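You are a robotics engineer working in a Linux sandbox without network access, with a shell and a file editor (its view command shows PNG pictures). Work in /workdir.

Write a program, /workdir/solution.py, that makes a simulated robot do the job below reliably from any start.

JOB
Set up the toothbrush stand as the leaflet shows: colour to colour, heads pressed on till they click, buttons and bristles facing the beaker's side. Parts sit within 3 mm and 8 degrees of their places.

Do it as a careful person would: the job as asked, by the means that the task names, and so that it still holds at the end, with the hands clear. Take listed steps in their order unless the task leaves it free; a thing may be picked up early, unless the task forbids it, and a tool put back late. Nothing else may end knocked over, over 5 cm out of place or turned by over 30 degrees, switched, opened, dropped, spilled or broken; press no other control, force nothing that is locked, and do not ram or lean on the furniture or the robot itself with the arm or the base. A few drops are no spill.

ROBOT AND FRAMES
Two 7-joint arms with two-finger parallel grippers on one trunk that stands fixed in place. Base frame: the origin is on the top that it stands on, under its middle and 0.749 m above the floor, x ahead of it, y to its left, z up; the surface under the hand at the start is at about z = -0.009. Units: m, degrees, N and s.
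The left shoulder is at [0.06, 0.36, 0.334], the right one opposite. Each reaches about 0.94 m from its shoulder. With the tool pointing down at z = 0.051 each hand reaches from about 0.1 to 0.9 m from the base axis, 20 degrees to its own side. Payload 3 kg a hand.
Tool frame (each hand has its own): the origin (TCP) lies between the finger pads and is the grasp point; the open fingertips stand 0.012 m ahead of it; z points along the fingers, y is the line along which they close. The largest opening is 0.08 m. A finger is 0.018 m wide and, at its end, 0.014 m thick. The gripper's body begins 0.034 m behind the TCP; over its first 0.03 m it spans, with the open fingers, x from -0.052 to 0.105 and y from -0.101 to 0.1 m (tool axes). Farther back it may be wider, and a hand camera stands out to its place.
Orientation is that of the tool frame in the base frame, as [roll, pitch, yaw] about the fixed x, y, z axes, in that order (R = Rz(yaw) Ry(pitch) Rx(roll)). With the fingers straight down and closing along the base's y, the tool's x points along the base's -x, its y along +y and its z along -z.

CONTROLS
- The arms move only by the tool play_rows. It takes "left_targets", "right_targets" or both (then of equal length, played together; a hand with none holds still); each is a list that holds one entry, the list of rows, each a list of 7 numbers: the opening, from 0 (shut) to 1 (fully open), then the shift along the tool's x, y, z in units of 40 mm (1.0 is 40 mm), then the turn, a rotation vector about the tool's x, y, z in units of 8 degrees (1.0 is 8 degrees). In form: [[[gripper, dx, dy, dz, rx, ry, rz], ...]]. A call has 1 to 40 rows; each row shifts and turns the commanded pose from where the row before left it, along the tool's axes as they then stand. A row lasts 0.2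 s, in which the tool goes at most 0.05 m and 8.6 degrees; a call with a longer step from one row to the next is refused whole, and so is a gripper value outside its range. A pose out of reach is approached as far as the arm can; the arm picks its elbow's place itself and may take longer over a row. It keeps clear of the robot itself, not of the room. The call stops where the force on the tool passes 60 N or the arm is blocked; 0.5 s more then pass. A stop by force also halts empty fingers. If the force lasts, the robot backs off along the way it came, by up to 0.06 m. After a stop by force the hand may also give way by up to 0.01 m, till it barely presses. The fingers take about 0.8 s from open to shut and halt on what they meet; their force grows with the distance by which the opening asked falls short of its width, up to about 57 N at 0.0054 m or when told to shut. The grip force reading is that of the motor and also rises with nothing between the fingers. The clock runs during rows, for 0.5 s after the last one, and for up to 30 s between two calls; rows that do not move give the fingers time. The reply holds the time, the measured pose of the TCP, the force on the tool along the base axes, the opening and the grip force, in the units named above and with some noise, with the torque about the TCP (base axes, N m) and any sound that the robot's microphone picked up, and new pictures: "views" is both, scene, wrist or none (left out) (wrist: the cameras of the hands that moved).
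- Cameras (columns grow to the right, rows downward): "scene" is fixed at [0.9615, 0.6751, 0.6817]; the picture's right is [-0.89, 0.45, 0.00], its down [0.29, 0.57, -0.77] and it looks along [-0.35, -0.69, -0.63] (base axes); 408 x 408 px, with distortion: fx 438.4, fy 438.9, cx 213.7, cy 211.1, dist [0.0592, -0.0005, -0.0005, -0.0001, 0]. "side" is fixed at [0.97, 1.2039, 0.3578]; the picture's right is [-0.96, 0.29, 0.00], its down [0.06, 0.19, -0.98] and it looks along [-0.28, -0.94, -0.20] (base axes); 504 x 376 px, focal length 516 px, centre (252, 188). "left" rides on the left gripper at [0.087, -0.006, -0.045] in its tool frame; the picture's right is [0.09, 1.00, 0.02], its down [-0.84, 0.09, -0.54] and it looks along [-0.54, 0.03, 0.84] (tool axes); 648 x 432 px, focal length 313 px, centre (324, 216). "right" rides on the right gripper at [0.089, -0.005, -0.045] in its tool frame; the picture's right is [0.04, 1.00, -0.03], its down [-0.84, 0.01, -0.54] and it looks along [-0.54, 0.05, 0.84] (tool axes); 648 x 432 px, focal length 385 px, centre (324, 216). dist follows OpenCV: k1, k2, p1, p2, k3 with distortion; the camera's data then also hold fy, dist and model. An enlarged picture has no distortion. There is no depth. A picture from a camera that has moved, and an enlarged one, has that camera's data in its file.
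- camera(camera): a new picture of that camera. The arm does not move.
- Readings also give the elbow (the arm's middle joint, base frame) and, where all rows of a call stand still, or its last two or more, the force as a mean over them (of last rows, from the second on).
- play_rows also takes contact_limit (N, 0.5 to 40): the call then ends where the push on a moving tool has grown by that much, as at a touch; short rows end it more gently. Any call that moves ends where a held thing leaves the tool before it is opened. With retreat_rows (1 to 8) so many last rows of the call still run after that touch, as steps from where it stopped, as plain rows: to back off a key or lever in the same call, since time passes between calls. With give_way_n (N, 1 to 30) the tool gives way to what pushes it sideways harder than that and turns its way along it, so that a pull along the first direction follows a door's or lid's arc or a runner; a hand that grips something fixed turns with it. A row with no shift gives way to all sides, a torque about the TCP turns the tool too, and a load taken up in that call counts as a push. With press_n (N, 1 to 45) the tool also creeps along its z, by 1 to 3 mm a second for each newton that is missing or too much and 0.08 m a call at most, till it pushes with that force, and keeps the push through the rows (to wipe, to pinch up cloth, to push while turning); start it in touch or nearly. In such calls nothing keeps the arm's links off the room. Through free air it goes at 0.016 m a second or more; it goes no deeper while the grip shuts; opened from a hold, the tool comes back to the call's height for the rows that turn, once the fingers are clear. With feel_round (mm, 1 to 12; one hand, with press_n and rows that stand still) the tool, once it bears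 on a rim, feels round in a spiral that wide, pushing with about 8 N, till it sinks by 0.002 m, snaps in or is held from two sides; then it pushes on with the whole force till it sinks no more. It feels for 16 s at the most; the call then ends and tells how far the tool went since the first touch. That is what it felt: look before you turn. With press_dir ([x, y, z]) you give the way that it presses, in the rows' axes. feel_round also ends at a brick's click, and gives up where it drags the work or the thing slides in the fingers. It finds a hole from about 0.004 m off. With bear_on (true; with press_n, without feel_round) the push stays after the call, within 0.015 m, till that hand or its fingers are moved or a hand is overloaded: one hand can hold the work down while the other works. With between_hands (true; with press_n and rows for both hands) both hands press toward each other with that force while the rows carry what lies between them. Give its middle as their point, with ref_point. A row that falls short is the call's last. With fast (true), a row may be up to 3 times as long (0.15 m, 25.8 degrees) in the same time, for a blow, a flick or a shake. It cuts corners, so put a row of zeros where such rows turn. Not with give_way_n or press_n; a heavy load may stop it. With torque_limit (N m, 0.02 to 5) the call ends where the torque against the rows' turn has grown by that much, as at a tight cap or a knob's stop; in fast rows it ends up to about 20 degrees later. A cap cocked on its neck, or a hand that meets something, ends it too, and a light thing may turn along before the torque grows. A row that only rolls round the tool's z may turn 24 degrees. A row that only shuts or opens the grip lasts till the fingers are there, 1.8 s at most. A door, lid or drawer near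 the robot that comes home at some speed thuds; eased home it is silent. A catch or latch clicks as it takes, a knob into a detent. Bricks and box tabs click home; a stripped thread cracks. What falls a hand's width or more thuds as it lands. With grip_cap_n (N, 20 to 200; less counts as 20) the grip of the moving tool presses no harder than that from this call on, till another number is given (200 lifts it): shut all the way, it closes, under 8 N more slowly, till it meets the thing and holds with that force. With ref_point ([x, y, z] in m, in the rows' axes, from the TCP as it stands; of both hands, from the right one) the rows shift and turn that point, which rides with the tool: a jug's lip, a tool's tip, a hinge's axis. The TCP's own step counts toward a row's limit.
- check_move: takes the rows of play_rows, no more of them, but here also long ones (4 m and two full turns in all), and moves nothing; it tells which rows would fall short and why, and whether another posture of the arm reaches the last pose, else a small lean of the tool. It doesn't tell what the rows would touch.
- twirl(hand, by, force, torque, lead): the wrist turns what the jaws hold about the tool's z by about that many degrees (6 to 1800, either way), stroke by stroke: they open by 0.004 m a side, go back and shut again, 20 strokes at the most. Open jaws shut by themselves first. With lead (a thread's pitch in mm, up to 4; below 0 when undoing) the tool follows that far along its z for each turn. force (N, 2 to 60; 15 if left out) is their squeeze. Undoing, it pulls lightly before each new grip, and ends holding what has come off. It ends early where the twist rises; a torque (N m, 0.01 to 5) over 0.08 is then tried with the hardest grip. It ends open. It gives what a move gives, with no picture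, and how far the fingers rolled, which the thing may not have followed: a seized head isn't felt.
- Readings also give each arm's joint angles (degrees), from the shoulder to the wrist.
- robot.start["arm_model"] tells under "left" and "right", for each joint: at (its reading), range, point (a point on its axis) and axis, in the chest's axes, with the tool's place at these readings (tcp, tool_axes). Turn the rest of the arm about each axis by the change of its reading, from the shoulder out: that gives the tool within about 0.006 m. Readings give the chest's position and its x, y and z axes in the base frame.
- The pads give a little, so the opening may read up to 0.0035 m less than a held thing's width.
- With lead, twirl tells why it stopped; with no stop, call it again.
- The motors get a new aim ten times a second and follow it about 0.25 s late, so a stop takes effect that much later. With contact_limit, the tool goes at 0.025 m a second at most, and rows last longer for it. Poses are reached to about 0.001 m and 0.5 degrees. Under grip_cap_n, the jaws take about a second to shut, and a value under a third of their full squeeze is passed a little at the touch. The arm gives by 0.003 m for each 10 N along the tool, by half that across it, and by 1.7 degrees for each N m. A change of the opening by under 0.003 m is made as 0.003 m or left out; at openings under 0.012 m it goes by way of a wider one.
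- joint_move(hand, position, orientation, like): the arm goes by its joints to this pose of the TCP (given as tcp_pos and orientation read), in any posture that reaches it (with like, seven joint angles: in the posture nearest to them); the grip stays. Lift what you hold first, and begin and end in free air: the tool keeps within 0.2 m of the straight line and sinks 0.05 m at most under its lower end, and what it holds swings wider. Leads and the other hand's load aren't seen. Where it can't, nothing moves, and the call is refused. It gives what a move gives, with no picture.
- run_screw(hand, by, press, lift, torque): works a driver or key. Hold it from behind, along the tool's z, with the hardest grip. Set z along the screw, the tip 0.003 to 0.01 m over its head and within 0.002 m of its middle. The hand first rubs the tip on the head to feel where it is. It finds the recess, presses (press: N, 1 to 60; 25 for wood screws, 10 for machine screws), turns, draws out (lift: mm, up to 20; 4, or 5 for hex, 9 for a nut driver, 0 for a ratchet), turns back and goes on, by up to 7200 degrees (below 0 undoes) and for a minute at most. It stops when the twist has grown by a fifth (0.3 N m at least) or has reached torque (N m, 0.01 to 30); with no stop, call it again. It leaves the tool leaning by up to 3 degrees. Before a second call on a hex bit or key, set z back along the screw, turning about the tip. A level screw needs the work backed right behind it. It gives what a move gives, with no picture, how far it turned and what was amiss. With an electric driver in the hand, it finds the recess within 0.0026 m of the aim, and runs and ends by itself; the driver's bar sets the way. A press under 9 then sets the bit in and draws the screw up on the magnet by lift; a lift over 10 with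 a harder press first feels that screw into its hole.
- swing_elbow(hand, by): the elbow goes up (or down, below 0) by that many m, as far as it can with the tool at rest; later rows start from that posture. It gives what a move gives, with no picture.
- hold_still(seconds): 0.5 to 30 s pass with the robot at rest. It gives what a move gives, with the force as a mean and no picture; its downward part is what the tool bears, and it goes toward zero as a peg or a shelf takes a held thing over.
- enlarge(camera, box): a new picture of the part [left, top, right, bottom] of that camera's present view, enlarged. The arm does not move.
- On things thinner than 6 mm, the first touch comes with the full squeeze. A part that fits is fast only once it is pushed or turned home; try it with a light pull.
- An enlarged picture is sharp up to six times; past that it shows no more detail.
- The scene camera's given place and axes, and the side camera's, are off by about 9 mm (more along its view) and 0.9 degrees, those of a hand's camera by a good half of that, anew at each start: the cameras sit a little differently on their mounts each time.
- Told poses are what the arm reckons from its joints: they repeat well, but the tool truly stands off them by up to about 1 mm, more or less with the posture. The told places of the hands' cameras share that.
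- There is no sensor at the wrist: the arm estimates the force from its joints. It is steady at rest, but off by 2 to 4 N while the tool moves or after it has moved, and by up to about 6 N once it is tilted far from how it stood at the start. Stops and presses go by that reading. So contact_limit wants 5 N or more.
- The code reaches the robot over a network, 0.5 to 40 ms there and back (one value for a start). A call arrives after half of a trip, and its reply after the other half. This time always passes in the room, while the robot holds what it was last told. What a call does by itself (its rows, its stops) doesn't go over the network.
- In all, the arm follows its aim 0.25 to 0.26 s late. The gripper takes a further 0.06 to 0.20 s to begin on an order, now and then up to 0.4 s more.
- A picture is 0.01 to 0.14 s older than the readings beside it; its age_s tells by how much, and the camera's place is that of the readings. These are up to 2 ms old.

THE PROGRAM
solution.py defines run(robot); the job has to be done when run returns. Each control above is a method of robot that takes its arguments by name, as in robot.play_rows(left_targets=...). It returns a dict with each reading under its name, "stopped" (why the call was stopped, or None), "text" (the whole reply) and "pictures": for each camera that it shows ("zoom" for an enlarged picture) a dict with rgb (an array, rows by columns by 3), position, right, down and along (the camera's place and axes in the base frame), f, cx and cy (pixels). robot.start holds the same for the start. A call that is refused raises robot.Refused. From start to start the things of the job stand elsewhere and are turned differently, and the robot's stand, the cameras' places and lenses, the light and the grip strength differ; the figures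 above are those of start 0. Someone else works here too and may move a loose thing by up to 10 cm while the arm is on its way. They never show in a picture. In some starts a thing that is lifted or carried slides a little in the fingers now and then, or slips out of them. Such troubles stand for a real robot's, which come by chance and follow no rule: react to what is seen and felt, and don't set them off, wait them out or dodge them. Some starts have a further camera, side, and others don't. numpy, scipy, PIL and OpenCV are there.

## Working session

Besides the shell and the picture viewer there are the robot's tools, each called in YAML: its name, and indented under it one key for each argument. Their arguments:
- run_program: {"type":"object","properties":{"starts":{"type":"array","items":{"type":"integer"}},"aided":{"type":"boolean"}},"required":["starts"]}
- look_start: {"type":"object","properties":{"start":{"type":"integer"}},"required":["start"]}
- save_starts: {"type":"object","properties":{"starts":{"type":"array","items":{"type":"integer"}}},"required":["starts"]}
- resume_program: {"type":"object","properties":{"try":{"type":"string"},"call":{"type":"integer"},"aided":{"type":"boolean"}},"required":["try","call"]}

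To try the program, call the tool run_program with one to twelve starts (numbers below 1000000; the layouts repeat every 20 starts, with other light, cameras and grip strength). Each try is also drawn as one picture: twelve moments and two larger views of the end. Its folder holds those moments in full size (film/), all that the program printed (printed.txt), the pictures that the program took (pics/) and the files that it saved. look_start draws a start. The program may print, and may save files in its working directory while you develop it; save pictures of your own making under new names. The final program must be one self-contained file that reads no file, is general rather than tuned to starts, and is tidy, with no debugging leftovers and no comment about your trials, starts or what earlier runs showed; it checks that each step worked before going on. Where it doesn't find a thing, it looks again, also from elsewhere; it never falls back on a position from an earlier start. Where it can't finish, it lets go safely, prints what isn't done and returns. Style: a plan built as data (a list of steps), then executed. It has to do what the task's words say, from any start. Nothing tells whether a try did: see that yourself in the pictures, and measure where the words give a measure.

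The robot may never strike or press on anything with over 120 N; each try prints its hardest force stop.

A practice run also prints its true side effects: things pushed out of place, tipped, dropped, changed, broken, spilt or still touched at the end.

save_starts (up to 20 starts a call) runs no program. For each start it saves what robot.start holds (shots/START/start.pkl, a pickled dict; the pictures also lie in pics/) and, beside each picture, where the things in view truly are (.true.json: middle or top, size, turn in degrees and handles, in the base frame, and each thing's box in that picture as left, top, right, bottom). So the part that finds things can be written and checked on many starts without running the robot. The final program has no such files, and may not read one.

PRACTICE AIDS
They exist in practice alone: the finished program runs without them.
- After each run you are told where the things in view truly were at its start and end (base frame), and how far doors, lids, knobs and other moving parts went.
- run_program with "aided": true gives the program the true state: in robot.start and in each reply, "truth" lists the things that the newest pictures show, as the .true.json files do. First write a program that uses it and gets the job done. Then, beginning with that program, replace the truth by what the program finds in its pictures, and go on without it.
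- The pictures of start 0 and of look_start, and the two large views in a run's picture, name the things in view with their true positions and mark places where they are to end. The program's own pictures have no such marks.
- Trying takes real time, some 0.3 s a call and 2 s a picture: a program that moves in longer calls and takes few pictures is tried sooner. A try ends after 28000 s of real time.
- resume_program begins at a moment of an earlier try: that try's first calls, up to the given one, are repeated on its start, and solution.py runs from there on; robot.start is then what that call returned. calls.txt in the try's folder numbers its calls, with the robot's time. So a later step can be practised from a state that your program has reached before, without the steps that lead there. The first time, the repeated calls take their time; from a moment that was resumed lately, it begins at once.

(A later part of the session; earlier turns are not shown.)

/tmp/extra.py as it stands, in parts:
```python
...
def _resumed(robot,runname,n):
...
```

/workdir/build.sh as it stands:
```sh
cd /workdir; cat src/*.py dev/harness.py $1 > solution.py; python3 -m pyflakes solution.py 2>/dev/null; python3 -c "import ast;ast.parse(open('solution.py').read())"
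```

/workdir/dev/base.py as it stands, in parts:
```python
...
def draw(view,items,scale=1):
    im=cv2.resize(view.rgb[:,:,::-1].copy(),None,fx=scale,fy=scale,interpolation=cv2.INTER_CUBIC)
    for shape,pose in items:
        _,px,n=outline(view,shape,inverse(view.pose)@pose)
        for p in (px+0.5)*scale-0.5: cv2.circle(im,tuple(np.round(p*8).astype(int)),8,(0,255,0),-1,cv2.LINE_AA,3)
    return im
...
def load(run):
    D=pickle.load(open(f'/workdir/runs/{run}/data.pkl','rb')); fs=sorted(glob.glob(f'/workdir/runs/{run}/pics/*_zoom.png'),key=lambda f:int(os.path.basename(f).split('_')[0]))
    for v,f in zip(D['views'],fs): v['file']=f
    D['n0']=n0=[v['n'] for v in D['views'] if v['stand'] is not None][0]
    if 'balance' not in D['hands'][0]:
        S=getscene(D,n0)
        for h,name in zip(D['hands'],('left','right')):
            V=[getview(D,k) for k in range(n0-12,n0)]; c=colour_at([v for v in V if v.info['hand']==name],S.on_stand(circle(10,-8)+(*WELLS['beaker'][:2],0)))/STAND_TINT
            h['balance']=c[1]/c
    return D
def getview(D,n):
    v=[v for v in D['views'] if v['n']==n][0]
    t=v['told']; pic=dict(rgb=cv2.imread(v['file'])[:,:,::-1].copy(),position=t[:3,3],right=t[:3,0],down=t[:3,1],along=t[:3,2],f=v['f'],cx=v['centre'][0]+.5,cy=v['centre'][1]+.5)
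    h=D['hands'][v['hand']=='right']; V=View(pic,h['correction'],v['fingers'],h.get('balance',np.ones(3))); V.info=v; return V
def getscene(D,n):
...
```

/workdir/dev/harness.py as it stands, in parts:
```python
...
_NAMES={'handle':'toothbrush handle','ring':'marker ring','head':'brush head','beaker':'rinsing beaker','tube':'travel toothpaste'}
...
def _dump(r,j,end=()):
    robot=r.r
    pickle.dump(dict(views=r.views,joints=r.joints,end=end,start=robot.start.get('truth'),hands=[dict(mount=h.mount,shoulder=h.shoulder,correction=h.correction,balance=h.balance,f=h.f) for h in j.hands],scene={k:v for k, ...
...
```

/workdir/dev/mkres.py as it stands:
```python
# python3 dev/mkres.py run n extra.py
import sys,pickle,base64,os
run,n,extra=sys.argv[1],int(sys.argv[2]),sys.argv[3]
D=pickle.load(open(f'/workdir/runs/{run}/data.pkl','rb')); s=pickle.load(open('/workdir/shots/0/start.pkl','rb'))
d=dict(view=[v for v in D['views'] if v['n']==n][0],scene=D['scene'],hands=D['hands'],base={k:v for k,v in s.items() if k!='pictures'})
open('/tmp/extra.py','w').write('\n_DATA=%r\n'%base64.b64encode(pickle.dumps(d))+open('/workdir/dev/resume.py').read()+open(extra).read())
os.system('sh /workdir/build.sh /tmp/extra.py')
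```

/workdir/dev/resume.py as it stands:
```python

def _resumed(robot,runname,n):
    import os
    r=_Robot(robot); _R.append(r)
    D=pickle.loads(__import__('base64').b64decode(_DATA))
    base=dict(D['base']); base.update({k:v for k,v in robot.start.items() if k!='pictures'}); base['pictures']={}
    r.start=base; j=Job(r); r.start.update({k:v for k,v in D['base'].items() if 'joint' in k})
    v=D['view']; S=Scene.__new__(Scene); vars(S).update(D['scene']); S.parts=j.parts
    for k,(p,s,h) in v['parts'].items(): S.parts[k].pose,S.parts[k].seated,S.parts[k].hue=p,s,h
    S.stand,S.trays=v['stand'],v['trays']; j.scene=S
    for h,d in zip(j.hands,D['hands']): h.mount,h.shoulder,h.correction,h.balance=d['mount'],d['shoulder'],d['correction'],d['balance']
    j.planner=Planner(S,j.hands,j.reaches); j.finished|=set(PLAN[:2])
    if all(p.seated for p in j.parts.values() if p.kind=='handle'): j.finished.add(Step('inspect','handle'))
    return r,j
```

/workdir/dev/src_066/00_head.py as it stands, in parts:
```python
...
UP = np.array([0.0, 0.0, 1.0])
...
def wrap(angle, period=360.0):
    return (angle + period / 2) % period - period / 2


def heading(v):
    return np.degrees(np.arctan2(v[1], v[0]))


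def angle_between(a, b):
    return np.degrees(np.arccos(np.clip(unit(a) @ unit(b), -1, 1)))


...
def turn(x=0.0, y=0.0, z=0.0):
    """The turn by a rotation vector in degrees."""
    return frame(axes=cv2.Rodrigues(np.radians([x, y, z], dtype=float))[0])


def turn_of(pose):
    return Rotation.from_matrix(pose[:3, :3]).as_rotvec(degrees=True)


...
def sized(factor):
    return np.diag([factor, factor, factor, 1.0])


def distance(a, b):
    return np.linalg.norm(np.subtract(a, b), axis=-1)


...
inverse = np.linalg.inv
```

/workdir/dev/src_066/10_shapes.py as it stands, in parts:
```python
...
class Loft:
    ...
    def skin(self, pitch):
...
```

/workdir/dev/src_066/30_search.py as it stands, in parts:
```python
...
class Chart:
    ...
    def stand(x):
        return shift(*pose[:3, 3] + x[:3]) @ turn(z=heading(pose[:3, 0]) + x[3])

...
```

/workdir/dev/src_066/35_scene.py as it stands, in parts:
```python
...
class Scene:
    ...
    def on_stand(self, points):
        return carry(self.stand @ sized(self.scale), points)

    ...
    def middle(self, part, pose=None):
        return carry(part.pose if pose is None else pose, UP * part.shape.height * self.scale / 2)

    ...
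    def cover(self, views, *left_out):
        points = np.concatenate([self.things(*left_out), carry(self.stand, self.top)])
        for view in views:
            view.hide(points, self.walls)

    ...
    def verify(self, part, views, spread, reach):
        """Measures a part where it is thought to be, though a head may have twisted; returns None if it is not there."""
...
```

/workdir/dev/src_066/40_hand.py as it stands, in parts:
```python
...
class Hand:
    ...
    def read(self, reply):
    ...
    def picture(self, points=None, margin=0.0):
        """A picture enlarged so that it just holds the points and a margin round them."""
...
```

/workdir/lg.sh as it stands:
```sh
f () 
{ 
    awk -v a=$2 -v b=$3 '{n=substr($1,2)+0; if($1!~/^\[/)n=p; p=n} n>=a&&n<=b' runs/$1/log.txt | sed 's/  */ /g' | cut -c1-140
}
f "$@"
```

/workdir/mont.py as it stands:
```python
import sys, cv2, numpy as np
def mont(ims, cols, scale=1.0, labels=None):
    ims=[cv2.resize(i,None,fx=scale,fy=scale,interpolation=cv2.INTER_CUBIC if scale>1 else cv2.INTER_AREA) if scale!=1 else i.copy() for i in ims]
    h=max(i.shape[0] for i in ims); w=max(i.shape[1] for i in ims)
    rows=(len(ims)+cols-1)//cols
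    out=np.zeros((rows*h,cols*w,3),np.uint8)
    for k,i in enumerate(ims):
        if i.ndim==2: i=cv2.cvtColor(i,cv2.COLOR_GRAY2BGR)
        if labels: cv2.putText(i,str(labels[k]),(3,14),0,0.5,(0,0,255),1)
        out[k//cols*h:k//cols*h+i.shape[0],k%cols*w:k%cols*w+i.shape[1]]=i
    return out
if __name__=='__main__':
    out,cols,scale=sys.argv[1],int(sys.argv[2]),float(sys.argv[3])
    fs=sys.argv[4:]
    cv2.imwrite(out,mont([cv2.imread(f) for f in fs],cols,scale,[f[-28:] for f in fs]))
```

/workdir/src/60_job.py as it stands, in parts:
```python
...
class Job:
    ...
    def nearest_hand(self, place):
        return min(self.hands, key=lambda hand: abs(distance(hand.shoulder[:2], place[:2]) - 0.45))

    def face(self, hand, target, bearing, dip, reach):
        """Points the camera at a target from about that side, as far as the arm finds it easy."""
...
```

```bash
cd /workdir && for r in 404 424 412; do echo == $r; awk '/STEP inspect/{f=1} f&&/sits head|SETBACK|look|verify/{print} /STEP fit/{f=0}' runs/069_start$r/log.txt | sed 's/  */ /g' | cut -c1-120 | head -32; done; grep -h "spot" runs/069_*/log.txt | sed 's/  */ /g' | cut -c1-150 | head -30
```

```text
== 404
[239 p44] look handle (teal) 0.82 0.86 [-0.8 -1.4 -1.6] [-0.4 -0.4 -0.2]
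[239 p44] look handle (orange) 0.76 1.02 [ 0.3 0.3 -1.1] [ 0.4 -0.1 -2.4]
[239 p44] look handle (purple) 0.77 1.08 [-0.3 -1.1 0. ] [-0.4 -0.3 0.6]
[239 p44] look handle (yellow) 0.74 1.20 [ 1.3 0.8 -0.7] [ 0.8 -0.3 -4.2]
[431 p76] look handle (teal) 0.77 0.35 [-0.2 -2.1 1.7] [-0.3 -0.4 2.9]
[431 p76] look handle (orange) 0.74 0.68 [0.1 0.2 1.1] [-0.1 -0.9 -3.9]
[431 p76] look handle (purple) 0.80 0.53 [ 0.4 -2. 2.1] [-0.4 -0.9 1.8]
[431 p76] look handle (yellow) 0.78 0.95 [0.8 1. 1.5] [-0. -1.2 -6.8]
[431 p76] look ring (teal) 0.58 1.03 [-0.1 0.3 0.9] [0. 0.5 0.2]
[431 p76] look ring (orange) 0.57 0.47 [-0.5 -0.2 2.6] [-0.1 -0.1 -0. ]
[431 p76] look ring (purple) 0.61 1.00 [-0.3 -2.4 0.5] [ 0.5 -0. -0.2]
[431 p76] look ring (yellow) 0.65 0.56 [ 0.4 -0.4 1.2] [-0.8 0.4 0.1]
[431 p76] look head (teal) 0.80 0.69 [0.2 0.2 0.2] [-0.8 -0.3 -4.5]
[431 p76] sits head (teal) [ 0.4 -0.1 -0.1] -4.3 4.3 0.7
[431 p76] look head (orange) 0.86 0.57 [-0.6 -0.1 -0.1] [-0.6 -0.6 -5.2]
[431 p76] sits head (orange) [-0.1 -0.4 -0.9] -5.3 5.3 0.7
[431 p76] look head (purple) 0.85 0.56 [-0.7 0.4 -0.4] [-0.1 -0.6 -3.2]
[431 p76] sits head (purple) [-0.2 -0.7 -0.7] -2.9 2.9 0.5
[431 p76] look head (yellow) 0.84 0.66 [ 0.5 -0.6 0.9] [-0.5 -0.3 -1.3]
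[431 p76] sits head (yellow) [ 0.9 -0.8 0.2] -1.4 6.1 0.3
[431 p76] SETBACK a part is out of place
[479 p82] look handle (teal) 0.78 0.37 [-0.1 -2.2 1.6] [-0.2 -0.4 0.1]
[479 p82] look handle (orange) 0.73 0.72 [-0.1 0.5 0.8] [-0.1 -0.7 -5. ]
[479 p82] look handle (purple) 0.80 0.53 [ 0.3 -1.9 1.7] [-0.1 -0.6 0.1]
[479 p82] look handle (yellow) 0.77 0.89 [0.6 1. 1.5] [ 0.1 -1.3 -5.7]
[479 p82] look ring (teal) 0.58 1.01 [-0.1 0.1 1.1] [-0.1 0.5 0.2]
[479 p82] look ring (orange) 0.50 0.51 [-0.4 0.2 2.7] [ 0. -0.2 -0.1]
[479 p82] look ring (purple) 0.63 1.02 [-0.5 0.2 0.4] [-0.7 -0.1 0. ]
[479 p82] look ring (yellow) 0.64 0.56 [-1.1 -0.8 1.8] [0.2 0.2 0.1]
[479 p82] look head (teal) 0.81 0.70 [0.3 0.1 0.3] [-0.8 -0.3 -6.7]
[479 p82] sits head (teal) [ 0.5 -0.3 0.1] -6.5 6.5 0.7
[479 p82] look head (orange) 0.84 0.57 [-0.1 -0.4 -0.7] [-0.9 -0.3 -5.4]
== 424
[295 p49] look handle (teal) 0.80 0.65 [-2.1 -2. -1.3] [-0.2 -0.2 0.1]
[295 p49] look handle (orange) 0.80 0.88 [-0.8 0.8 -0.6] [ 0.5 -0.2 -3.2]
[295 p49] look handle (purple) 0.83 1.10 [-1.2 -1. -0. ] [-0.2 0. 1. ]
[295 p49] look handle (yellow) 0.78 1.21 [-0.1 0.8 -0.1] [ 0.6 -0.3 -1.3]
[464 p75] look handle (teal) 0.75 0.10 [-1.9 -2.7 1.8] [-0.2 -0.3 2.9]
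[464 p75] look handle (orange) 0.78 0.43 [-1.3 0.3 0.6] [ 0.2 -0.7 -3.6]
[464 p75] look handle (purple) 0.85 0.66 [-0.8 -2.3 1.8] [-0.5 -0.3 2.1]
[464 p75] look handle (yellow) 0.75 0.96 [-0.6 1.5 2.1] [ 0.6 -0.6 -1.9]
[464 p75] look ring (teal) 0.72 0.91 [-0.5 -1.1 1.3] [0.2 0.5 0.1]
[464 p75] look ring (orange) 0.56 0.50 [-1.3 0.3 2.7] [-0.3 0.2 -0.1]
[464 p75] look ring (purple) 0.60 0.90 [-1.2 -1. 2.4] [-0.4 0.4 -0.1]
[464 p75] look ring (yellow) 0.63 0.56 [-0.9 0.3 2.2] [-0.5 0.2 -0.2]
[464 p75] look head (teal) 0.79 0.72 [-0.3 -1.2 0.4] [-0.5 0.2 1.3]
[464 p75] sits head (teal) [-0.7 -0.9 0.9] 1.3 2.4 0.6
[464 p75] look head (orange) 0.85 0.42 [-0.7 -0.5 -0.6] [-0.6 0.1 -1.8]
[464 p75] sits head (orange) [-0.3 -0.4 -0.4] -2.2 2.2 0.4
[464 p75] look head (purple) 0.71 0.54 [-1.4 -0.3 -1.4] [-0.3 0. -5.2]
[464 p75] sits head (purple) [-0.8 -0.7 -0.9] -5.8 5.8 0.7
[464 p75] look head (yellow) 0.84 0.66 [-1. -0.8 0.3] [-0.5 -0. 0. ]
[464 p75] sits head (yellow) [-0.6 0.4 -0.3] 0.0 1.4 0.3
[464 p75] SETBACK a part is out of place
[495 p79] look handle (teal) 0.73 0.12 [-1.7 -2.6 2.3] [-0.3 -0.3 0.4]
[495 p79] look handle (orange) 0.75 0.48 [-0.9 0.3 1.3] [ 0.1 -0.3 -0.1]
[495 p79] look handle (purple) 0.84 0.86 [-1.2 -2.2 1.5] [ -0.5 -0.3 -23.2]
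[495 p79] look handle (yellow) 0.75 0.90 [-0.4 1.5 2.4] [ 0.5 -0.5 -0.4]
[495 p79] look ring (teal) 0.68 1.01 [ 0. -1.1 2. ] [-0. 0.5 0.2]
[495 p79] look ring (orange) 0.48 0.52 [-1. 0.3 2.8] [-0.1 -0.1 -0. ]
[495 p79] look ring (purple) 0.62 0.99 [-1. -1.2 2.9] [-0.6 0.4 0. ]
[495 p79] look ring (yellow) 0.61 0.56 [-0.4 0.3 2.5] [-0.3 0.2 -0.1]
[495 p79] look head (teal) 0.79 0.69 [-0.6 -1.2 0.2] [-0.4 -0.2 -1.4]
[495 p79] sits head (teal) [-0.9 -0.9 0.7] -1.3 2.7 0.4
[495 p79] look head (orange) 0.82 0.48 [-0.4 -0.4 -0.3] [-0.3 0. -0.7]
== 412
[241 p54] look handle (teal) 0.85 0.97 [-1.7 -2.2 -2.2] [-0.8 -0.4 3.3]
[241 p54] look handle (orange) 0.86 1.02 [-1. 0.3 -1.8] [ 0.1 -0.8 -1.1]
[241 p54] look handle (purple) 0.82 1.11 [-2.7 -1.3 -2.2] [-0.5 0. 1.8]
[241 p54] look handle (yellow) 0.81 1.18 [-1.3 1.1 -2.1] [ 0.3 -0.6 -1.6]
[452 p83] look handle (teal) 0.78 0.50 [ 0. -1.1 1.4] [-0.2 -0.8 -0.7]
[452 p83] look handle (orange) 0.92 0.71 [-0.3 -0.1 0.4] [ 0.3 -0.6 -1.7]
[452 p83] look handle (purple) 0.84 0.58 [-1.1 -2.2 -0.8] [-0.5 0.1 2.6]
[452 p83] look handle (yellow) 0.84 0.90 [-0.1 -0.1 -0.4] [ 0.3 -0.3 -2.4]
[452 p83] look ring (teal) 0.51 0.59 [-0.6 -0.1 1.8] [-0.3 -0.2 -0.1]
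[452 p83] look ring (orange) 0.61 1.04 [-0.3 -0.2 2.3] [ 0. -0.3 -0.1]
[452 p83] look ring (purple) 0.65 0.98 [ 0.6 -0.1 -1. ] [-0.1 0.3 0.2]
[452 p83] look ring (yellow) 0.65 0.97 [ 0.5 -1.2 -2.3] [-0.5 0.4 0.2]
[452 p83] look head (teal) 0.91 0.71 [ 0.1 -0.4 -0.6] [-0.2 -0.1 -3.4]
[452 p83] sits head (teal) [ 0. -0.4 -0.2] 0.6 0.6 0.4
[452 p83] look head (orange) 0.92 0.67 [ 0.8 -0.3 -0. ] [-0.2 0.5 0.5]
[452 p83] sits head (orange) [1.7 0.5 0.5] 0.2 0.9 0.2
[452 p83] look head (purple) 0.72 0.50 [ 0.2 -1.9 -1.6] [-1.2 -0.5 -2.5]
[452 p83] sits head (purple) [ 0.5 -1.8 -2.2] -2.6 2.6 1.7
[452 p83] look head (yellow) 0.89 0.63 [ 0.1 -1.2 -0.9] [-0.3 0.2 -1.3]
[452 p83] sits head (yellow) [ 0.7 -1.1 -1.9] -1.5 2.2 0.2
[532 p93] look handle (teal) 0.80 0.41 [-0.6 -2.8 0.9] [-0.5 -0.2 6. ]
[532 p93] look handle (orange) 0.91 0.71 [-1. -0.1 0. ] [ 0.1 -0. 0.2]
[532 p93] look handle (purple) 0.83 0.87 [-0.5 -2.6 -0.5] [-1.3 -0.1 -0.8]
[532 p93] look handle (yellow) 0.87 0.91 [ 0.4 0.2 -0.4] [ 0.1 -0.5 -0.2]
[532 p93] look ring (teal) 0.60 0.40 [-0.8 0.1 2. ] [-0.5 -0.4 -0.1]
[532 p93] look ring (orange) 0.63 1.05 [-0.1 -0.2 2.1] [ 0.4 -0. -0.1]
[532 p93] look ring (purple) 0.63 0.98 [-0.9 0.4 1. ] [0.2 0.1 0. ]
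[532 p93] look ring (yellow) 0.69 0.93 [ 0.3 -1. -2.7] [-0.5 0.4 0.4]
[532 p93] look head (teal) 0.92 0.73 [ 0.5 -0. -0.3] [-0.1 -0.1 -2.5]
[532 p93] sits head (teal) [ 0.4 -0. 0.1] 1.7 4.1 0.3
[532 p93] look head (orange) 0.91 0.64 [ 0.8 -0.2 -0.3] [-0.3 0.3 0.2]
[532 p93] sits head (orange) [1.7 0.5 0.2] 0.1 0.5 0.2
[319 p65] spot [500. 490. -1.1] [np.float64(0.4)] 0.0 [ -7.1 13.9 -8.4 144.9 5.5 21.5 9.5]
[306 p55] spot [470. 520. -4.3] [np.float64(0.2)] 0.0 [ -9.8 2.6 -11.3 149.1 0.7 28.4 -81.8]
[324 p58] spot [590. 160. -4.3] [np.float64(0.4)] 0.16233845096358956 [ 7.3 26.5 12.8 123.8 -10.8 30.2 88.4]
[344 p61] spot [350. 580. -4.3] [np.float64(0.7)] 0.22970781067468232 [-27.1 3.4 -9.6 162.2 1.8 14.8 81.5]
[364 p64] spot [590. 40. -4.3] [np.float64(0.5)] 0.0 [ 34.4 32.7 -3.3 111.7 3.5 35.9 -91.4]
[386 p67] spot [530. 610. -4.3] [np.float64(1.5)] 0.0 [-10.9 23.1 -15.9 130.5 13.7 27.7 52.4]
[502 p85] spot [350. 460. -4.3] [np.float64(101.6)] 0.7147212826354523 [-18.7 9.7 -0.2 169.9 0.5 0.4 -17.7]
[507 p86] spot [350. 460. -4.3] [np.float64(100.8)] 0.34080116929505744 [ -10. 9.7 -6.5 163.6 26.8 18.1 -161.3]
[308 p55] spot [590. 370. 0.1] [np.float64(0.2)] 0.0 [ -1.3 21. 0.3 131.2 -0.3 27.6 -30.6]
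[328 p58] spot [560. 490. 0.1] [np.float64(0.5)] 0.0 [ -8.6 11.4 -5.8 134.2 1.6 34.3 -75.5]
[346 p61] spot [560. 40. 0.1] [np.float64(0.4)] 0.0 [ 25.5 28.9 7.1 117.4 -6.5 34.1 37.2]
[368 p64] spot [590. -80. 0.1] [np.float64(0.6)] 0.0 [ 33.4 42.1 7.3 93.8 -7.3 44.4 -75.9]
[395 p67] spot [320. 310. 0.1] [np.float64(0.6)] 0.15054916578750577 [60.8 47.5 10. 84.2 -9.8 48.9 14.4]
[472 p78] spot [650. 430. 0.1] [np.float64(102.6)] 0.16211230012374928 [ 2.5 34.6 -8.8 116.6 10.2 28.9 73.6]
[477 p79] spot [650. 460. 0.1] [np.float64(102.0)] 0.0 [ -19.9 37.6 10.3 109.2 -10. 39.6 -155.7]
[301 p55] spot [470. 520. -4.] [np.float64(0.2)] 0.0 [ -9.8 2.5 -11.3 148.9 1.3 28.8 -82.1]
[319 p58] spot [590. 160. -4.] [np.float64(0.4)] 0.0 [ 13.4 26. 7. 123.7 -6.9 30.3 -94.4]
[341 p61] spot [350. 580. -4.] [np.float64(0.7)] 0.2360904756723428 [ -4.7 3.5 -30.6 162.3 7.4 15. 77.5]
[363 p64] spot [590. 40. -4.] [np.float64(0.5)] 0.0 [ 23.3 32.7 7.9 111.7 -7.5 36. -84.1]
[383 p67] spot [530. 610. -4.] [np.float64(1.6)] 0.0 [ -0.2 24.8 -25.9 129.8 21.6 29.6 47.1]
[499 p85] spot [350. 460. -4.] [np.float64(101.7)] 0.7157670911043412 [-10.3 9.5 -2.4 168.9 24.1 2.1 -23.2]
[508 p86] spot [320. 460. -4.] [np.float64(101.2)] 0.5487138276213364 [ -19.1 7.3 -0.8 167.3 18.6 18.6 -174.9]
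```

```bash
cd /workdir && grep -n "SETBACK" runs/069_start424/log.txt | head -3; n=$(grep -m1 "left the tool" runs/069_start424/log.txt | sed 's/^\[\([0-9]*\).*/\1/'); bash lg.sh 069_start424 $((n-15)) $((n+75)) | head -50; tail -3 runs/069_start424/log.txt | cut -c1-150; for r in 404 412 415 433; do tail -2 runs/069_start$r/log.txt | cut -c1-150; done; cat dev/x_rest.py
cat > dev/x_close.py <<'EOF'
def run(robot):
    r,j=_resumed(robot,None,None); S=j.scene
    hand=j.nearest_hand(S.on_stand((-20,0,70)))
    for kind,opts in (('handle',((180,45,.22),)),('head',((180,50,.18),(180,75,.18)))):
      for b,dip,reach in opts:
        out=[]
        for c in S.order:
            p=j.parts[kind,c]
            j.face(hand,S.middle(p),heading(S.stand[:3,0])+b,dip,reach)
            v=hand.picture(S.skin(p),0.012); S.cover([v],p)
            t=min([t for t in r.truth if t['name']==_NAMES[kind]],key=lambda t:distance(t['centre'],S.middle(p)))
            keep=p.pose; e=[]
            for d in (-7,0,7):
                p.pose=keep@turn(z=d); q=S.verify(p,[v],[0.002,0.002,0.002,1,1,8],0.003)
                e.append(99 if q is None else wrap(heading(q[:3,1])-t['yaw']))
            p.pose=keep
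            a=v.pose[:3,2]; out.append('%s(%.0f,%.0f)'%(np.array(e),wrap(heading(a)-heading(S.stand[:3,0])-180),90-angle_between(a,-UP)))
        print(kind,b,dip,*out)
    _dump(r,j)
EOF
python3 - <<'EOF'
import pickle
for r in (404,412,415,424,433):
    D=pickle.load(open(f'/workdir/runs/069_start{r}/data.pkl','rb')); print(r,D['views'][-1]['n'],D['joints'][-1][0])
EOF
```

```text
137:[229 p40] SETBACK the right arm stopped in row 5 (right hand): the held thing left the tool; the commanded pose is now the measured one
140:[232 p40] SETBACK a hand is not free
307:[464 p75] SETBACK a part is out of place
[216 p39] panel 90.0 0.00
[216 p39] look handle (purple) 0.86 1.25 [-2. -0.4 1.2] [-0.1 0.4 -0.9]
[216 p39] sits handle (purple) [-0.7 0.4 -0.4] -1.1 1.1 0.4
[216 p39] STEP fit handle yellow 0 225.5 286.5
[217 p39] sits handle (yellow) [ 3.2 -424.7 -4.8] -135.0 135.0 0.0
[221 p39] unwind [ 12.5 -30.3 -13.5 169. -10.3 41. -37.1] [ 1.2 -29.7 0. 169.1 0. 40.5 -44.6]
[224 p40] panel 0.0 0.00
[224 p40] look handle (yellow) 0.86 0.79 [-0.6 -1.7 1.4] [-0.2 -0.2 -1.4]
[225 p40] pick handle (yellow) right 2.4 [ 376. -354.4 124.7] lean 0 turn -0 open 31.8
[228 p40] gripped 23.7 of 24.0 0.0 
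[229 p40] stopped stopped in row 5 (right hand): the held thing left the tool; the commanded pose is now the measured one
[229 p40] SETBACK the right arm stopped in row 5 (right hand): the held thing left the tool; the commanded pose is now the measured one
[232 p40] stopped stopped in row 4 (right hand): the held thing left the tool; the commanded pose is now the measured one
[232 p40] STEP fit handle yellow 1 225.5 302.9
[232 p40] SETBACK a hand is not free
 TRUTH off by 29: toothbrush handle [0.377, -0.354, 0.078] -46.0 0
[237 p40] unwind [ 6. -34.1 -11.5 157.5 -7.3 56.3 -75.4] [ -5.5 -33.4 -0. 157.6 0.4 55.9 -81.7]
[239 p40] unwind [ 1.5 -27.9 -12.4 146.2 -6.3 62. -121.6] [ -11.9 -27.2 0. 146.3 0.4 61.5 -127.4]
[241 p40] unwind [ -8.2 -24.6 -5.6 141.5 -1.9 63.8 -143.4] [ -14.2 -24.5 0. 141.5 0.6 63.8 -145.5]
[244 p41] TRUTH moved toothbrush handle [0.377, -0.354, 0.078] -46.0 -> [0.379, -0.352, 0.078] -46.0 0
[249 p42] unwind [-28.9 -41.3 9.1 152.8 9.6 69.6 -85.3] [-18.6 -40.8 0. 152.9 3.3 69. -79.5]
[251 p42] unwind [-22.9 -41. 7.2 152. 10.6 71.2 -49.4] [-14.5 -40.9 0. 152.3 5.7 70.2 -44.8]
[253 p42] unwind [-19.2 -41.4 7.5 151.8 13.3 71.8 -15. ] [-10.3 -41.1 -0. 152. 8.1 70.8 -10.2]
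[255 p42] unwind [-14.5 -42. 7.3 151.6 15.4 72.4 20.2] [ -6. -41.6 0. 151.8 10.5 71.2 24.7]
[257 p42] unwind [-11.1 -42.6 7.7 151.6 18.4 73. 54.1] [ -1.9 -42.2 -0. 152. 13. 71.3 59.3]
[259 p42] unwind [ -6.5 -43.2 6.7 151.9 19.3 72.6 81.6] [ 1.3 -42.9 0. 152.2 14.8 71.2 85.5]
[264 p43] unwind [ 7.4 -37.6 -7.4 146.3 7.2 81.6 51.7] [ -1.2 -37.3 -0. 146.3 11. 82.2 47.7]
[266 p43] unwind [ 3.5 -34.2 -4.7 143.3 6.5 87.5 28. ] [ -2.2 -34. 0. 143.2 8.5 87.9 25.4]
[269 p44] tray 0.97 [ 444.8 -302.2 7.2]
[269 p44] follow stand 0.92 [-0.4 0.4 0. ] [-0. 0. -0.]
[269 p44] panel -175.0 0.44
[269 p44] handle (yellow) 1.18 0.88 [ 376.6 -351.8 2.6] 1.0
[269 p44] STEP fit handle yellow 2 225.5 345.7
[269 p44] sits handle (yellow) [ 4.3 -422.7 -4.8] -134.8 134.8 0.0
[273 p44] unwind [ 10.4 -32.4 -10.4 164.8 -3.9 51.3 -34.2] [ 1. -31.7 -0. 164.7 3.1 51.1 -39.5]
[276 p45] panel 0.0 0.00
[276 p45] look handle (yellow) 0.90 0.65 [ 0.1 -1.9 1.6] [-0.2 -0.1 -2.8]
[277 p45] pick handle (yellow) right 3.2 [ 377.5 -352.4 124.7] lean 0 turn 15 open 31.6
[280 p45] gripped 23.0 of 23.8 0.0 
[284 p46] panel 0.0 0.00
[284 p46] in hand 0.87 [-1.7 0. -1.8] [-0.6 1.2 -0.6] w 23.0
[284 p46] stand 0.86 [ 0.2 -0.3 0. ]
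[286 p46] lowered [0.3 0.2 1.3] [ 0.5 0.7 -0.2] 20.6
[289 p47] panel 0.0 0.00
[289 p47] look handle (yellow) 0.82 0.63 [-1.4 -0.4 -0.5] [-0.3 0.8 -0.7]
[289 p47] sits handle (yellow) [-1.1 -0.1 0.8] -0.5 0.5 0.8
[289 p47] STEP inspect handle None 0 225.5 376.2
[295 p49] follow stand 0.97 [ 0.3 0.2 -0. ] [ 0. 0. -0.1]
[295 p49] panel 0.0 0.00
[295 p49] look handle (teal) 0.80 0.65 [-2.1 -2. -1.3] [-0.2 -0.2 0.1]
[1014 p145] sits tube [-0.7 -0.3  0.7] -0.3 0.3 0.4
[1016 p145] JUDGE [1.7 3. ] []
[1016 p145] END cpu 148 rss 380 []
[701 p118] JUDGE [1.6 5. ] []
[701 p118] END cpu 89 rss 380 []
[560 p98] JUDGE [1.4 4. ] []
[560 p98] END cpu 70 rss 379 []
[709 p109] JUDGE [1.5 4. ] []
[709 p109] END cpu 67 rss 380 []
[738 p116] JUDGE [2. 1.] []
[738 p116] END cpu 63 rss 383 []

def run(robot):
    r,j=_resumed(robot,0,0)
    try: print(j.execute([s for s in PLAN if s.action=='fit' and s.kind!='tube'])); j.finish()
    except _Abort: pass
    _dump(r,j); print(j.setbacks)
_MAXP=75
404 118 701
412 98 560
415 109 709
424 145 1016
433 116 738
```

```bash
cd /workdir && python3 dev/mkres.py 069_start404 76 dev/x_close.py
```

```text
(no output)
```

resume_program:
  try: "069_start404"
  call: 431
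  aided: true

```text
start 404: the program ran to its end; ended at 643 s after 42 calls; force stops 0; side effects: none; picture: runs/070_start404/film.png
truly, at the start (base frame, m): toothbrush stand middle [0.41, -0.018, 0.012], turned 91.0 degrees; toothbrush handle middle [0.367, -0.261, 0.078], turned -98.0 degrees; marker ring middle [0.611, 0.388, 0.002], turned 124.0 degrees; toothbrush handle middle [0.443, -0.241, 0.078], turned -74.0 degrees; marker ring middle [0.622, 0.29, 0.002], turned 7.0 degrees; toothbrush handle middle [0.435, -0.38, 0.078], turned -155.0 degrees; marker ring middle [0.382, 0.21, 0.006], turned -136.0 degrees; toothbrush handle middle [0.377, -0.354, 0.078], turned -46.0 degrees; marker ring middle [0.411, 0.294, 0.006], turned -122.0 degrees; rinsing beaker middle [0.488, -0.317, 0.041], turned -140.0 degrees; travel toothpaste middle [0.387, 0.392, 0.062], turned -78.0 degrees; brush head middle [0.466, 0.182, 0.038], turned 94.0 degrees; brush head middle [0.481, 0.229, 0.038], turned 139.0 degrees; brush head middle [0.471, 0.281, 0.038], turned 70.0 degrees; brush head middle [0.475, 0.335, 0.038], turned 163.0 degrees; handle tray middle [0.447, -0.302, 0.003], turned 95.0 degrees
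truly, at the end (base frame, m): toothbrush stand middle [0.41, -0.018, 0.012], turned 91.0 degrees; toothbrush handle middle [0.37, -0.109, 0.083], turned 89.0 degrees; marker ring middle [0.37, -0.109, 0.134], turned 57.0 degrees; toothbrush handle middle [0.368, -0.049, 0.083], turned 89.0 degrees; marker ring middle [0.369, -0.049, 0.134], turned -37.0 degrees; toothbrush handle middle [0.368, 0.011, 0.083], turned 89.0 degrees; marker ring middle [0.369, 0.012, 0.134], turned -165.0 degrees; toothbrush handle middle [0.367, 0.073, 0.083], turned 89.0 degrees; marker ring middle [0.367, 0.073, 0.134], turned -156.0 degrees; rinsing beaker middle [0.488, -0.317, 0.041], turned -140.0 degrees; travel toothpaste middle [0.387, 0.392, 0.062], turned -78.0 degrees; brush head middle [0.372, -0.109, 0.175], turned 91.0 degrees; brush head middle [0.37, -0.049, 0.175], turned 91.0 degrees; brush head middle [0.37, 0.011, 0.175], turned 91.0 degrees; brush head middle [0.369, 0.073, 0.175], turned 91.0 degrees; leaflet middle [0.192, 0.048, 0.13], turned 86.0 degrees
handle 180 45 [1.4 1.4 1.4](-4,45) [-1.4 -1.4 -1.4](-4,45) [-2.  -2.  -1.9](-4,45) [3.3 3.3 3.4](-4,45)
head 180 50 [-0.1 -0.1 -0.1](-4,50) [-0. -0. -0.](-4,50) [1. 1. 1.](-4,50) [-0.2 -0.2 -0.2](-4,50)
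head 180 75 [0.3 0.3 0.3](-11,75) [0.3 0.3 0.3](-10,74) [0.8 0.8 0.8](-10,74) [-0.1 -0.1 -0.1](-10,74)
```

```bash
cd /workdir && python3 - <<'EOF'
exec(open('dev/base.py').read())
D=load('070_start404'); ims=[]
for n in (1,2,3,4):
    V=getview(D,n); S=getscene(D,n); p=S.parts['handle',S.order[n-1]]; S.cover([V],p)
    q=S.verify(p,[V],[0.002,0.002,0.002,1,1,8],0.003)
    print(heading(q[:3,1]),turn_of(inverse(p.pose)@q),(q-p.pose)[:3,3]*1e3)
    im=draw(V,[(p.shape,q@sized(S.scale))],2); ims.append(im[:,480:820])
cv2.imwrite('/tmp/o.png',np.hstack(ims))
EOF
```

```text
Traceback (most recent call last):
  File "<stdin>", line 4, in <module>
  File "<string>", line 38, in getview
IndexError: list index out of range
```

View /tmp/o.png

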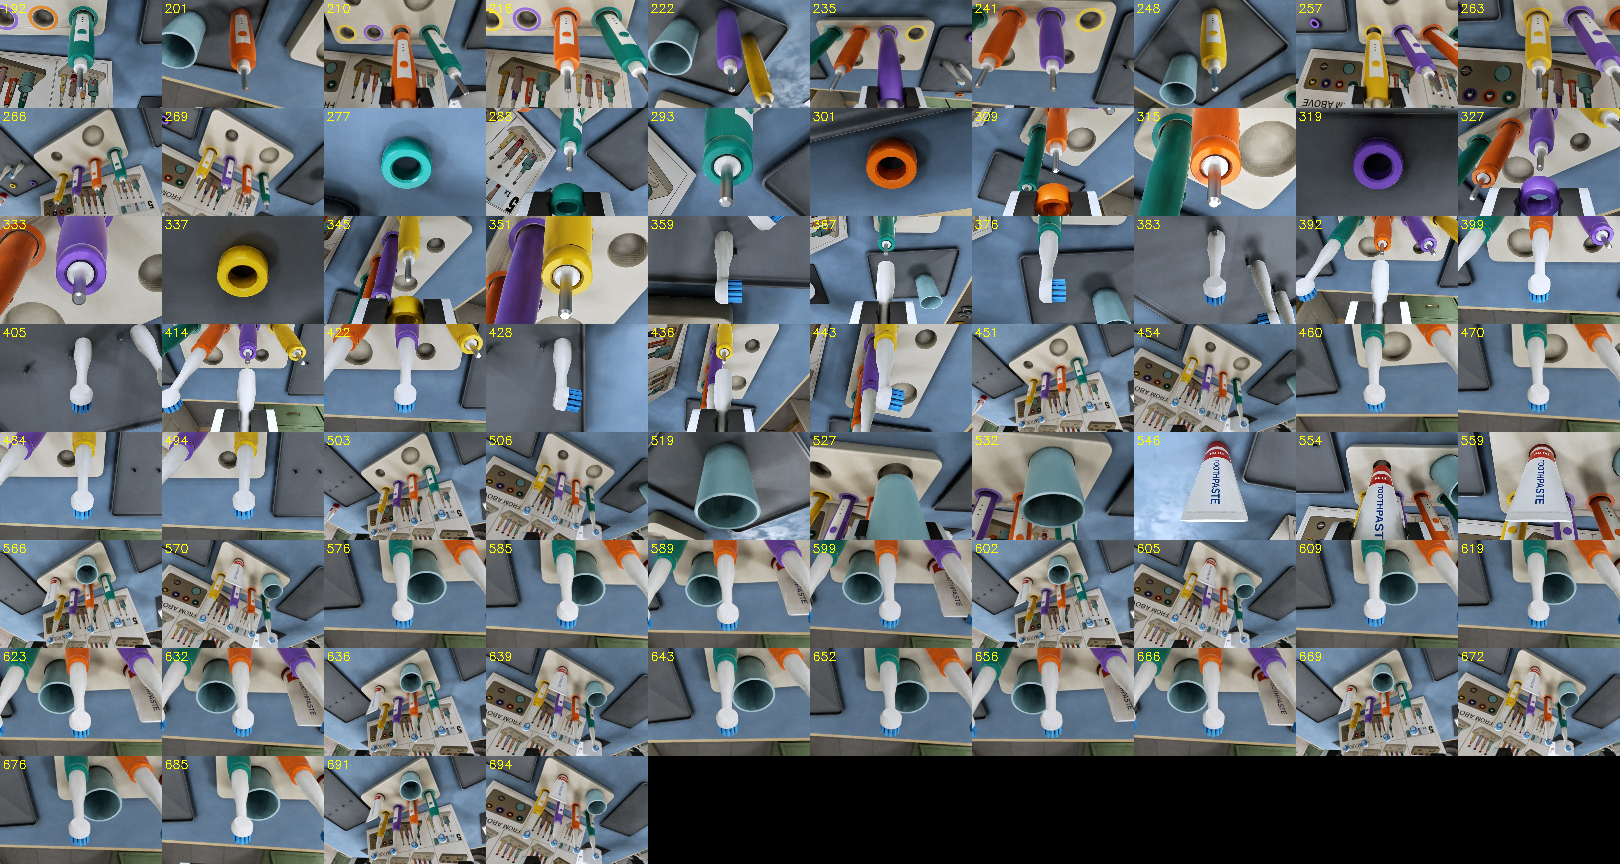

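```bash
cd /workdir && python3 - <<'EOF'
exec(open('dev/base.py').read())
D=load('070_start404'); ims=[]; ns=[v['n'] for v in D['views']]; print(ns)
for k,n in enumerate(ns[:4]):
    V=getview(D,n); S=getscene(D,n); p=S.parts['handle',S.order[k]]; S.cover([V],p)
    q=S.verify(p,[V],[0.002,0.002,0.002,1,1,8],0.003)
    print(heading(q[:3,1]),turn_of(inverse(p.pose)@q),(q-p.pose)[:3,3]*1e3)
    im=draw(V,[(p.shape,q@sized(S.scale))],2); ims.append(im[:,480:820])
cv2.imwrite('/tmp/o.png',np.hstack(ims))
EOF
```

```text
[3, 4, 5, 6, 7, 8, 9, 10, 11, 12, 13, 14]Traceback (most recent call last):
  File "<stdin>", line 6, in <module>
TypeError: 'NoneType' object is not subscriptable
```

View /tmp/o.png

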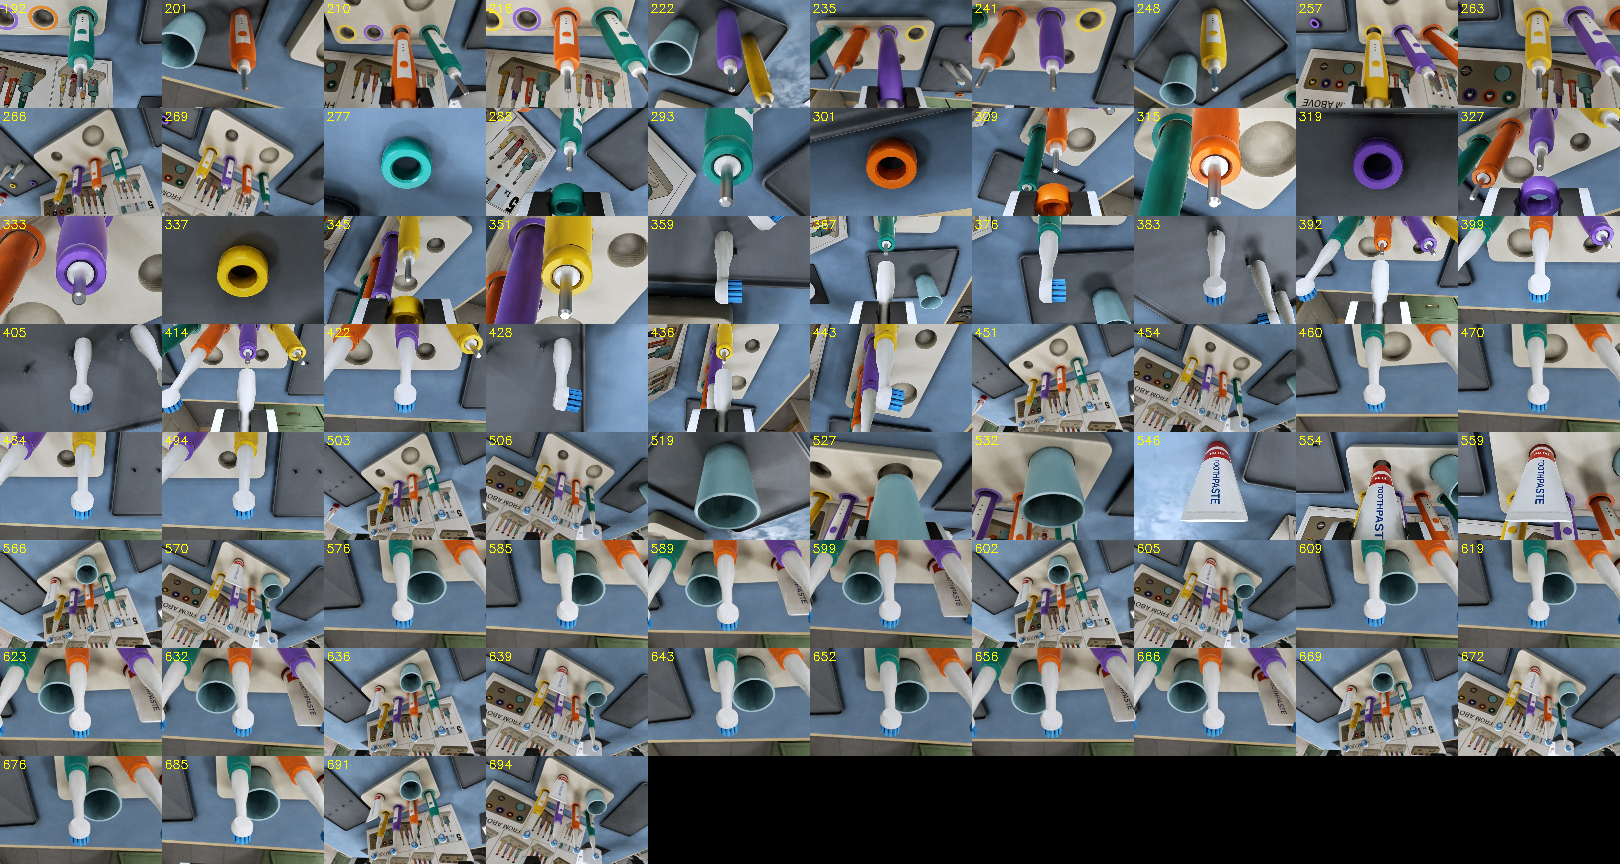

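```bash
cd /workdir && ls runs/070_start404/pics/*.png | xargs -n1 basename | tr '\n' ' '; sed -i "s/for v,f in zip(D\['views'\],fs): v\['file'\]=f/for v,f in zip(D['views'],fs[-len(D['views']):]): v['file']=f/" dev/base.py; python3 - <<'EOF'
exec(open('dev/base.py').read())
D=load('070_start404'); ims=[]; ns=[v['n'] for v in D['views']]; print(ns)
for k,n in enumerate(ns[:4]):
    V=getview(D,n); S=getscene(D,n); p=S.parts['handle',S.order[k]]; S.cover([V],p)
    q=S.verify(p,[V],[0.002,0.002,0.002,1,1,8],0.003)
    print(heading(q[:3,1]),turn_of(inverse(p.pose)@q),(q-p.pose)[:3,3]*1e3)
    im=draw(V,[(p.shape,q@sized(S.scale))],2); ims.append(im[:,480:820])
cv2.imwrite('/tmp/o2.png',np.hstack(ims))
EOF
```

```text
479_zoom.png 480_left.png 481_right.png 484_zoom.png 487_zoom.png 490_zoom.png 493_zoom.png 496_zoom.png 499_zoom.png 502_zoom.png 505_zoom.png 510_zoom.png 515_zoom.png 519_zoom.png 522_zoom.png [3, 4, 5, 6, 7, 8, 9, 10, 11, 12, 13, 14]
90.41794781152656 [-0.34 -0.99 -0.91] [-2.78 -1.19 -1.44]
87.61630641528072 [-0.16 -0.38 -1.36] [-1.13 -0.39  1.07]
87.03573467109591 [-0.21 -0.68 -2.68] [-1.94 -0.92  0.83]
92.32804231738301 [-0.13 -0.49  1.35] [-1.83 -0.42  1.01]
```

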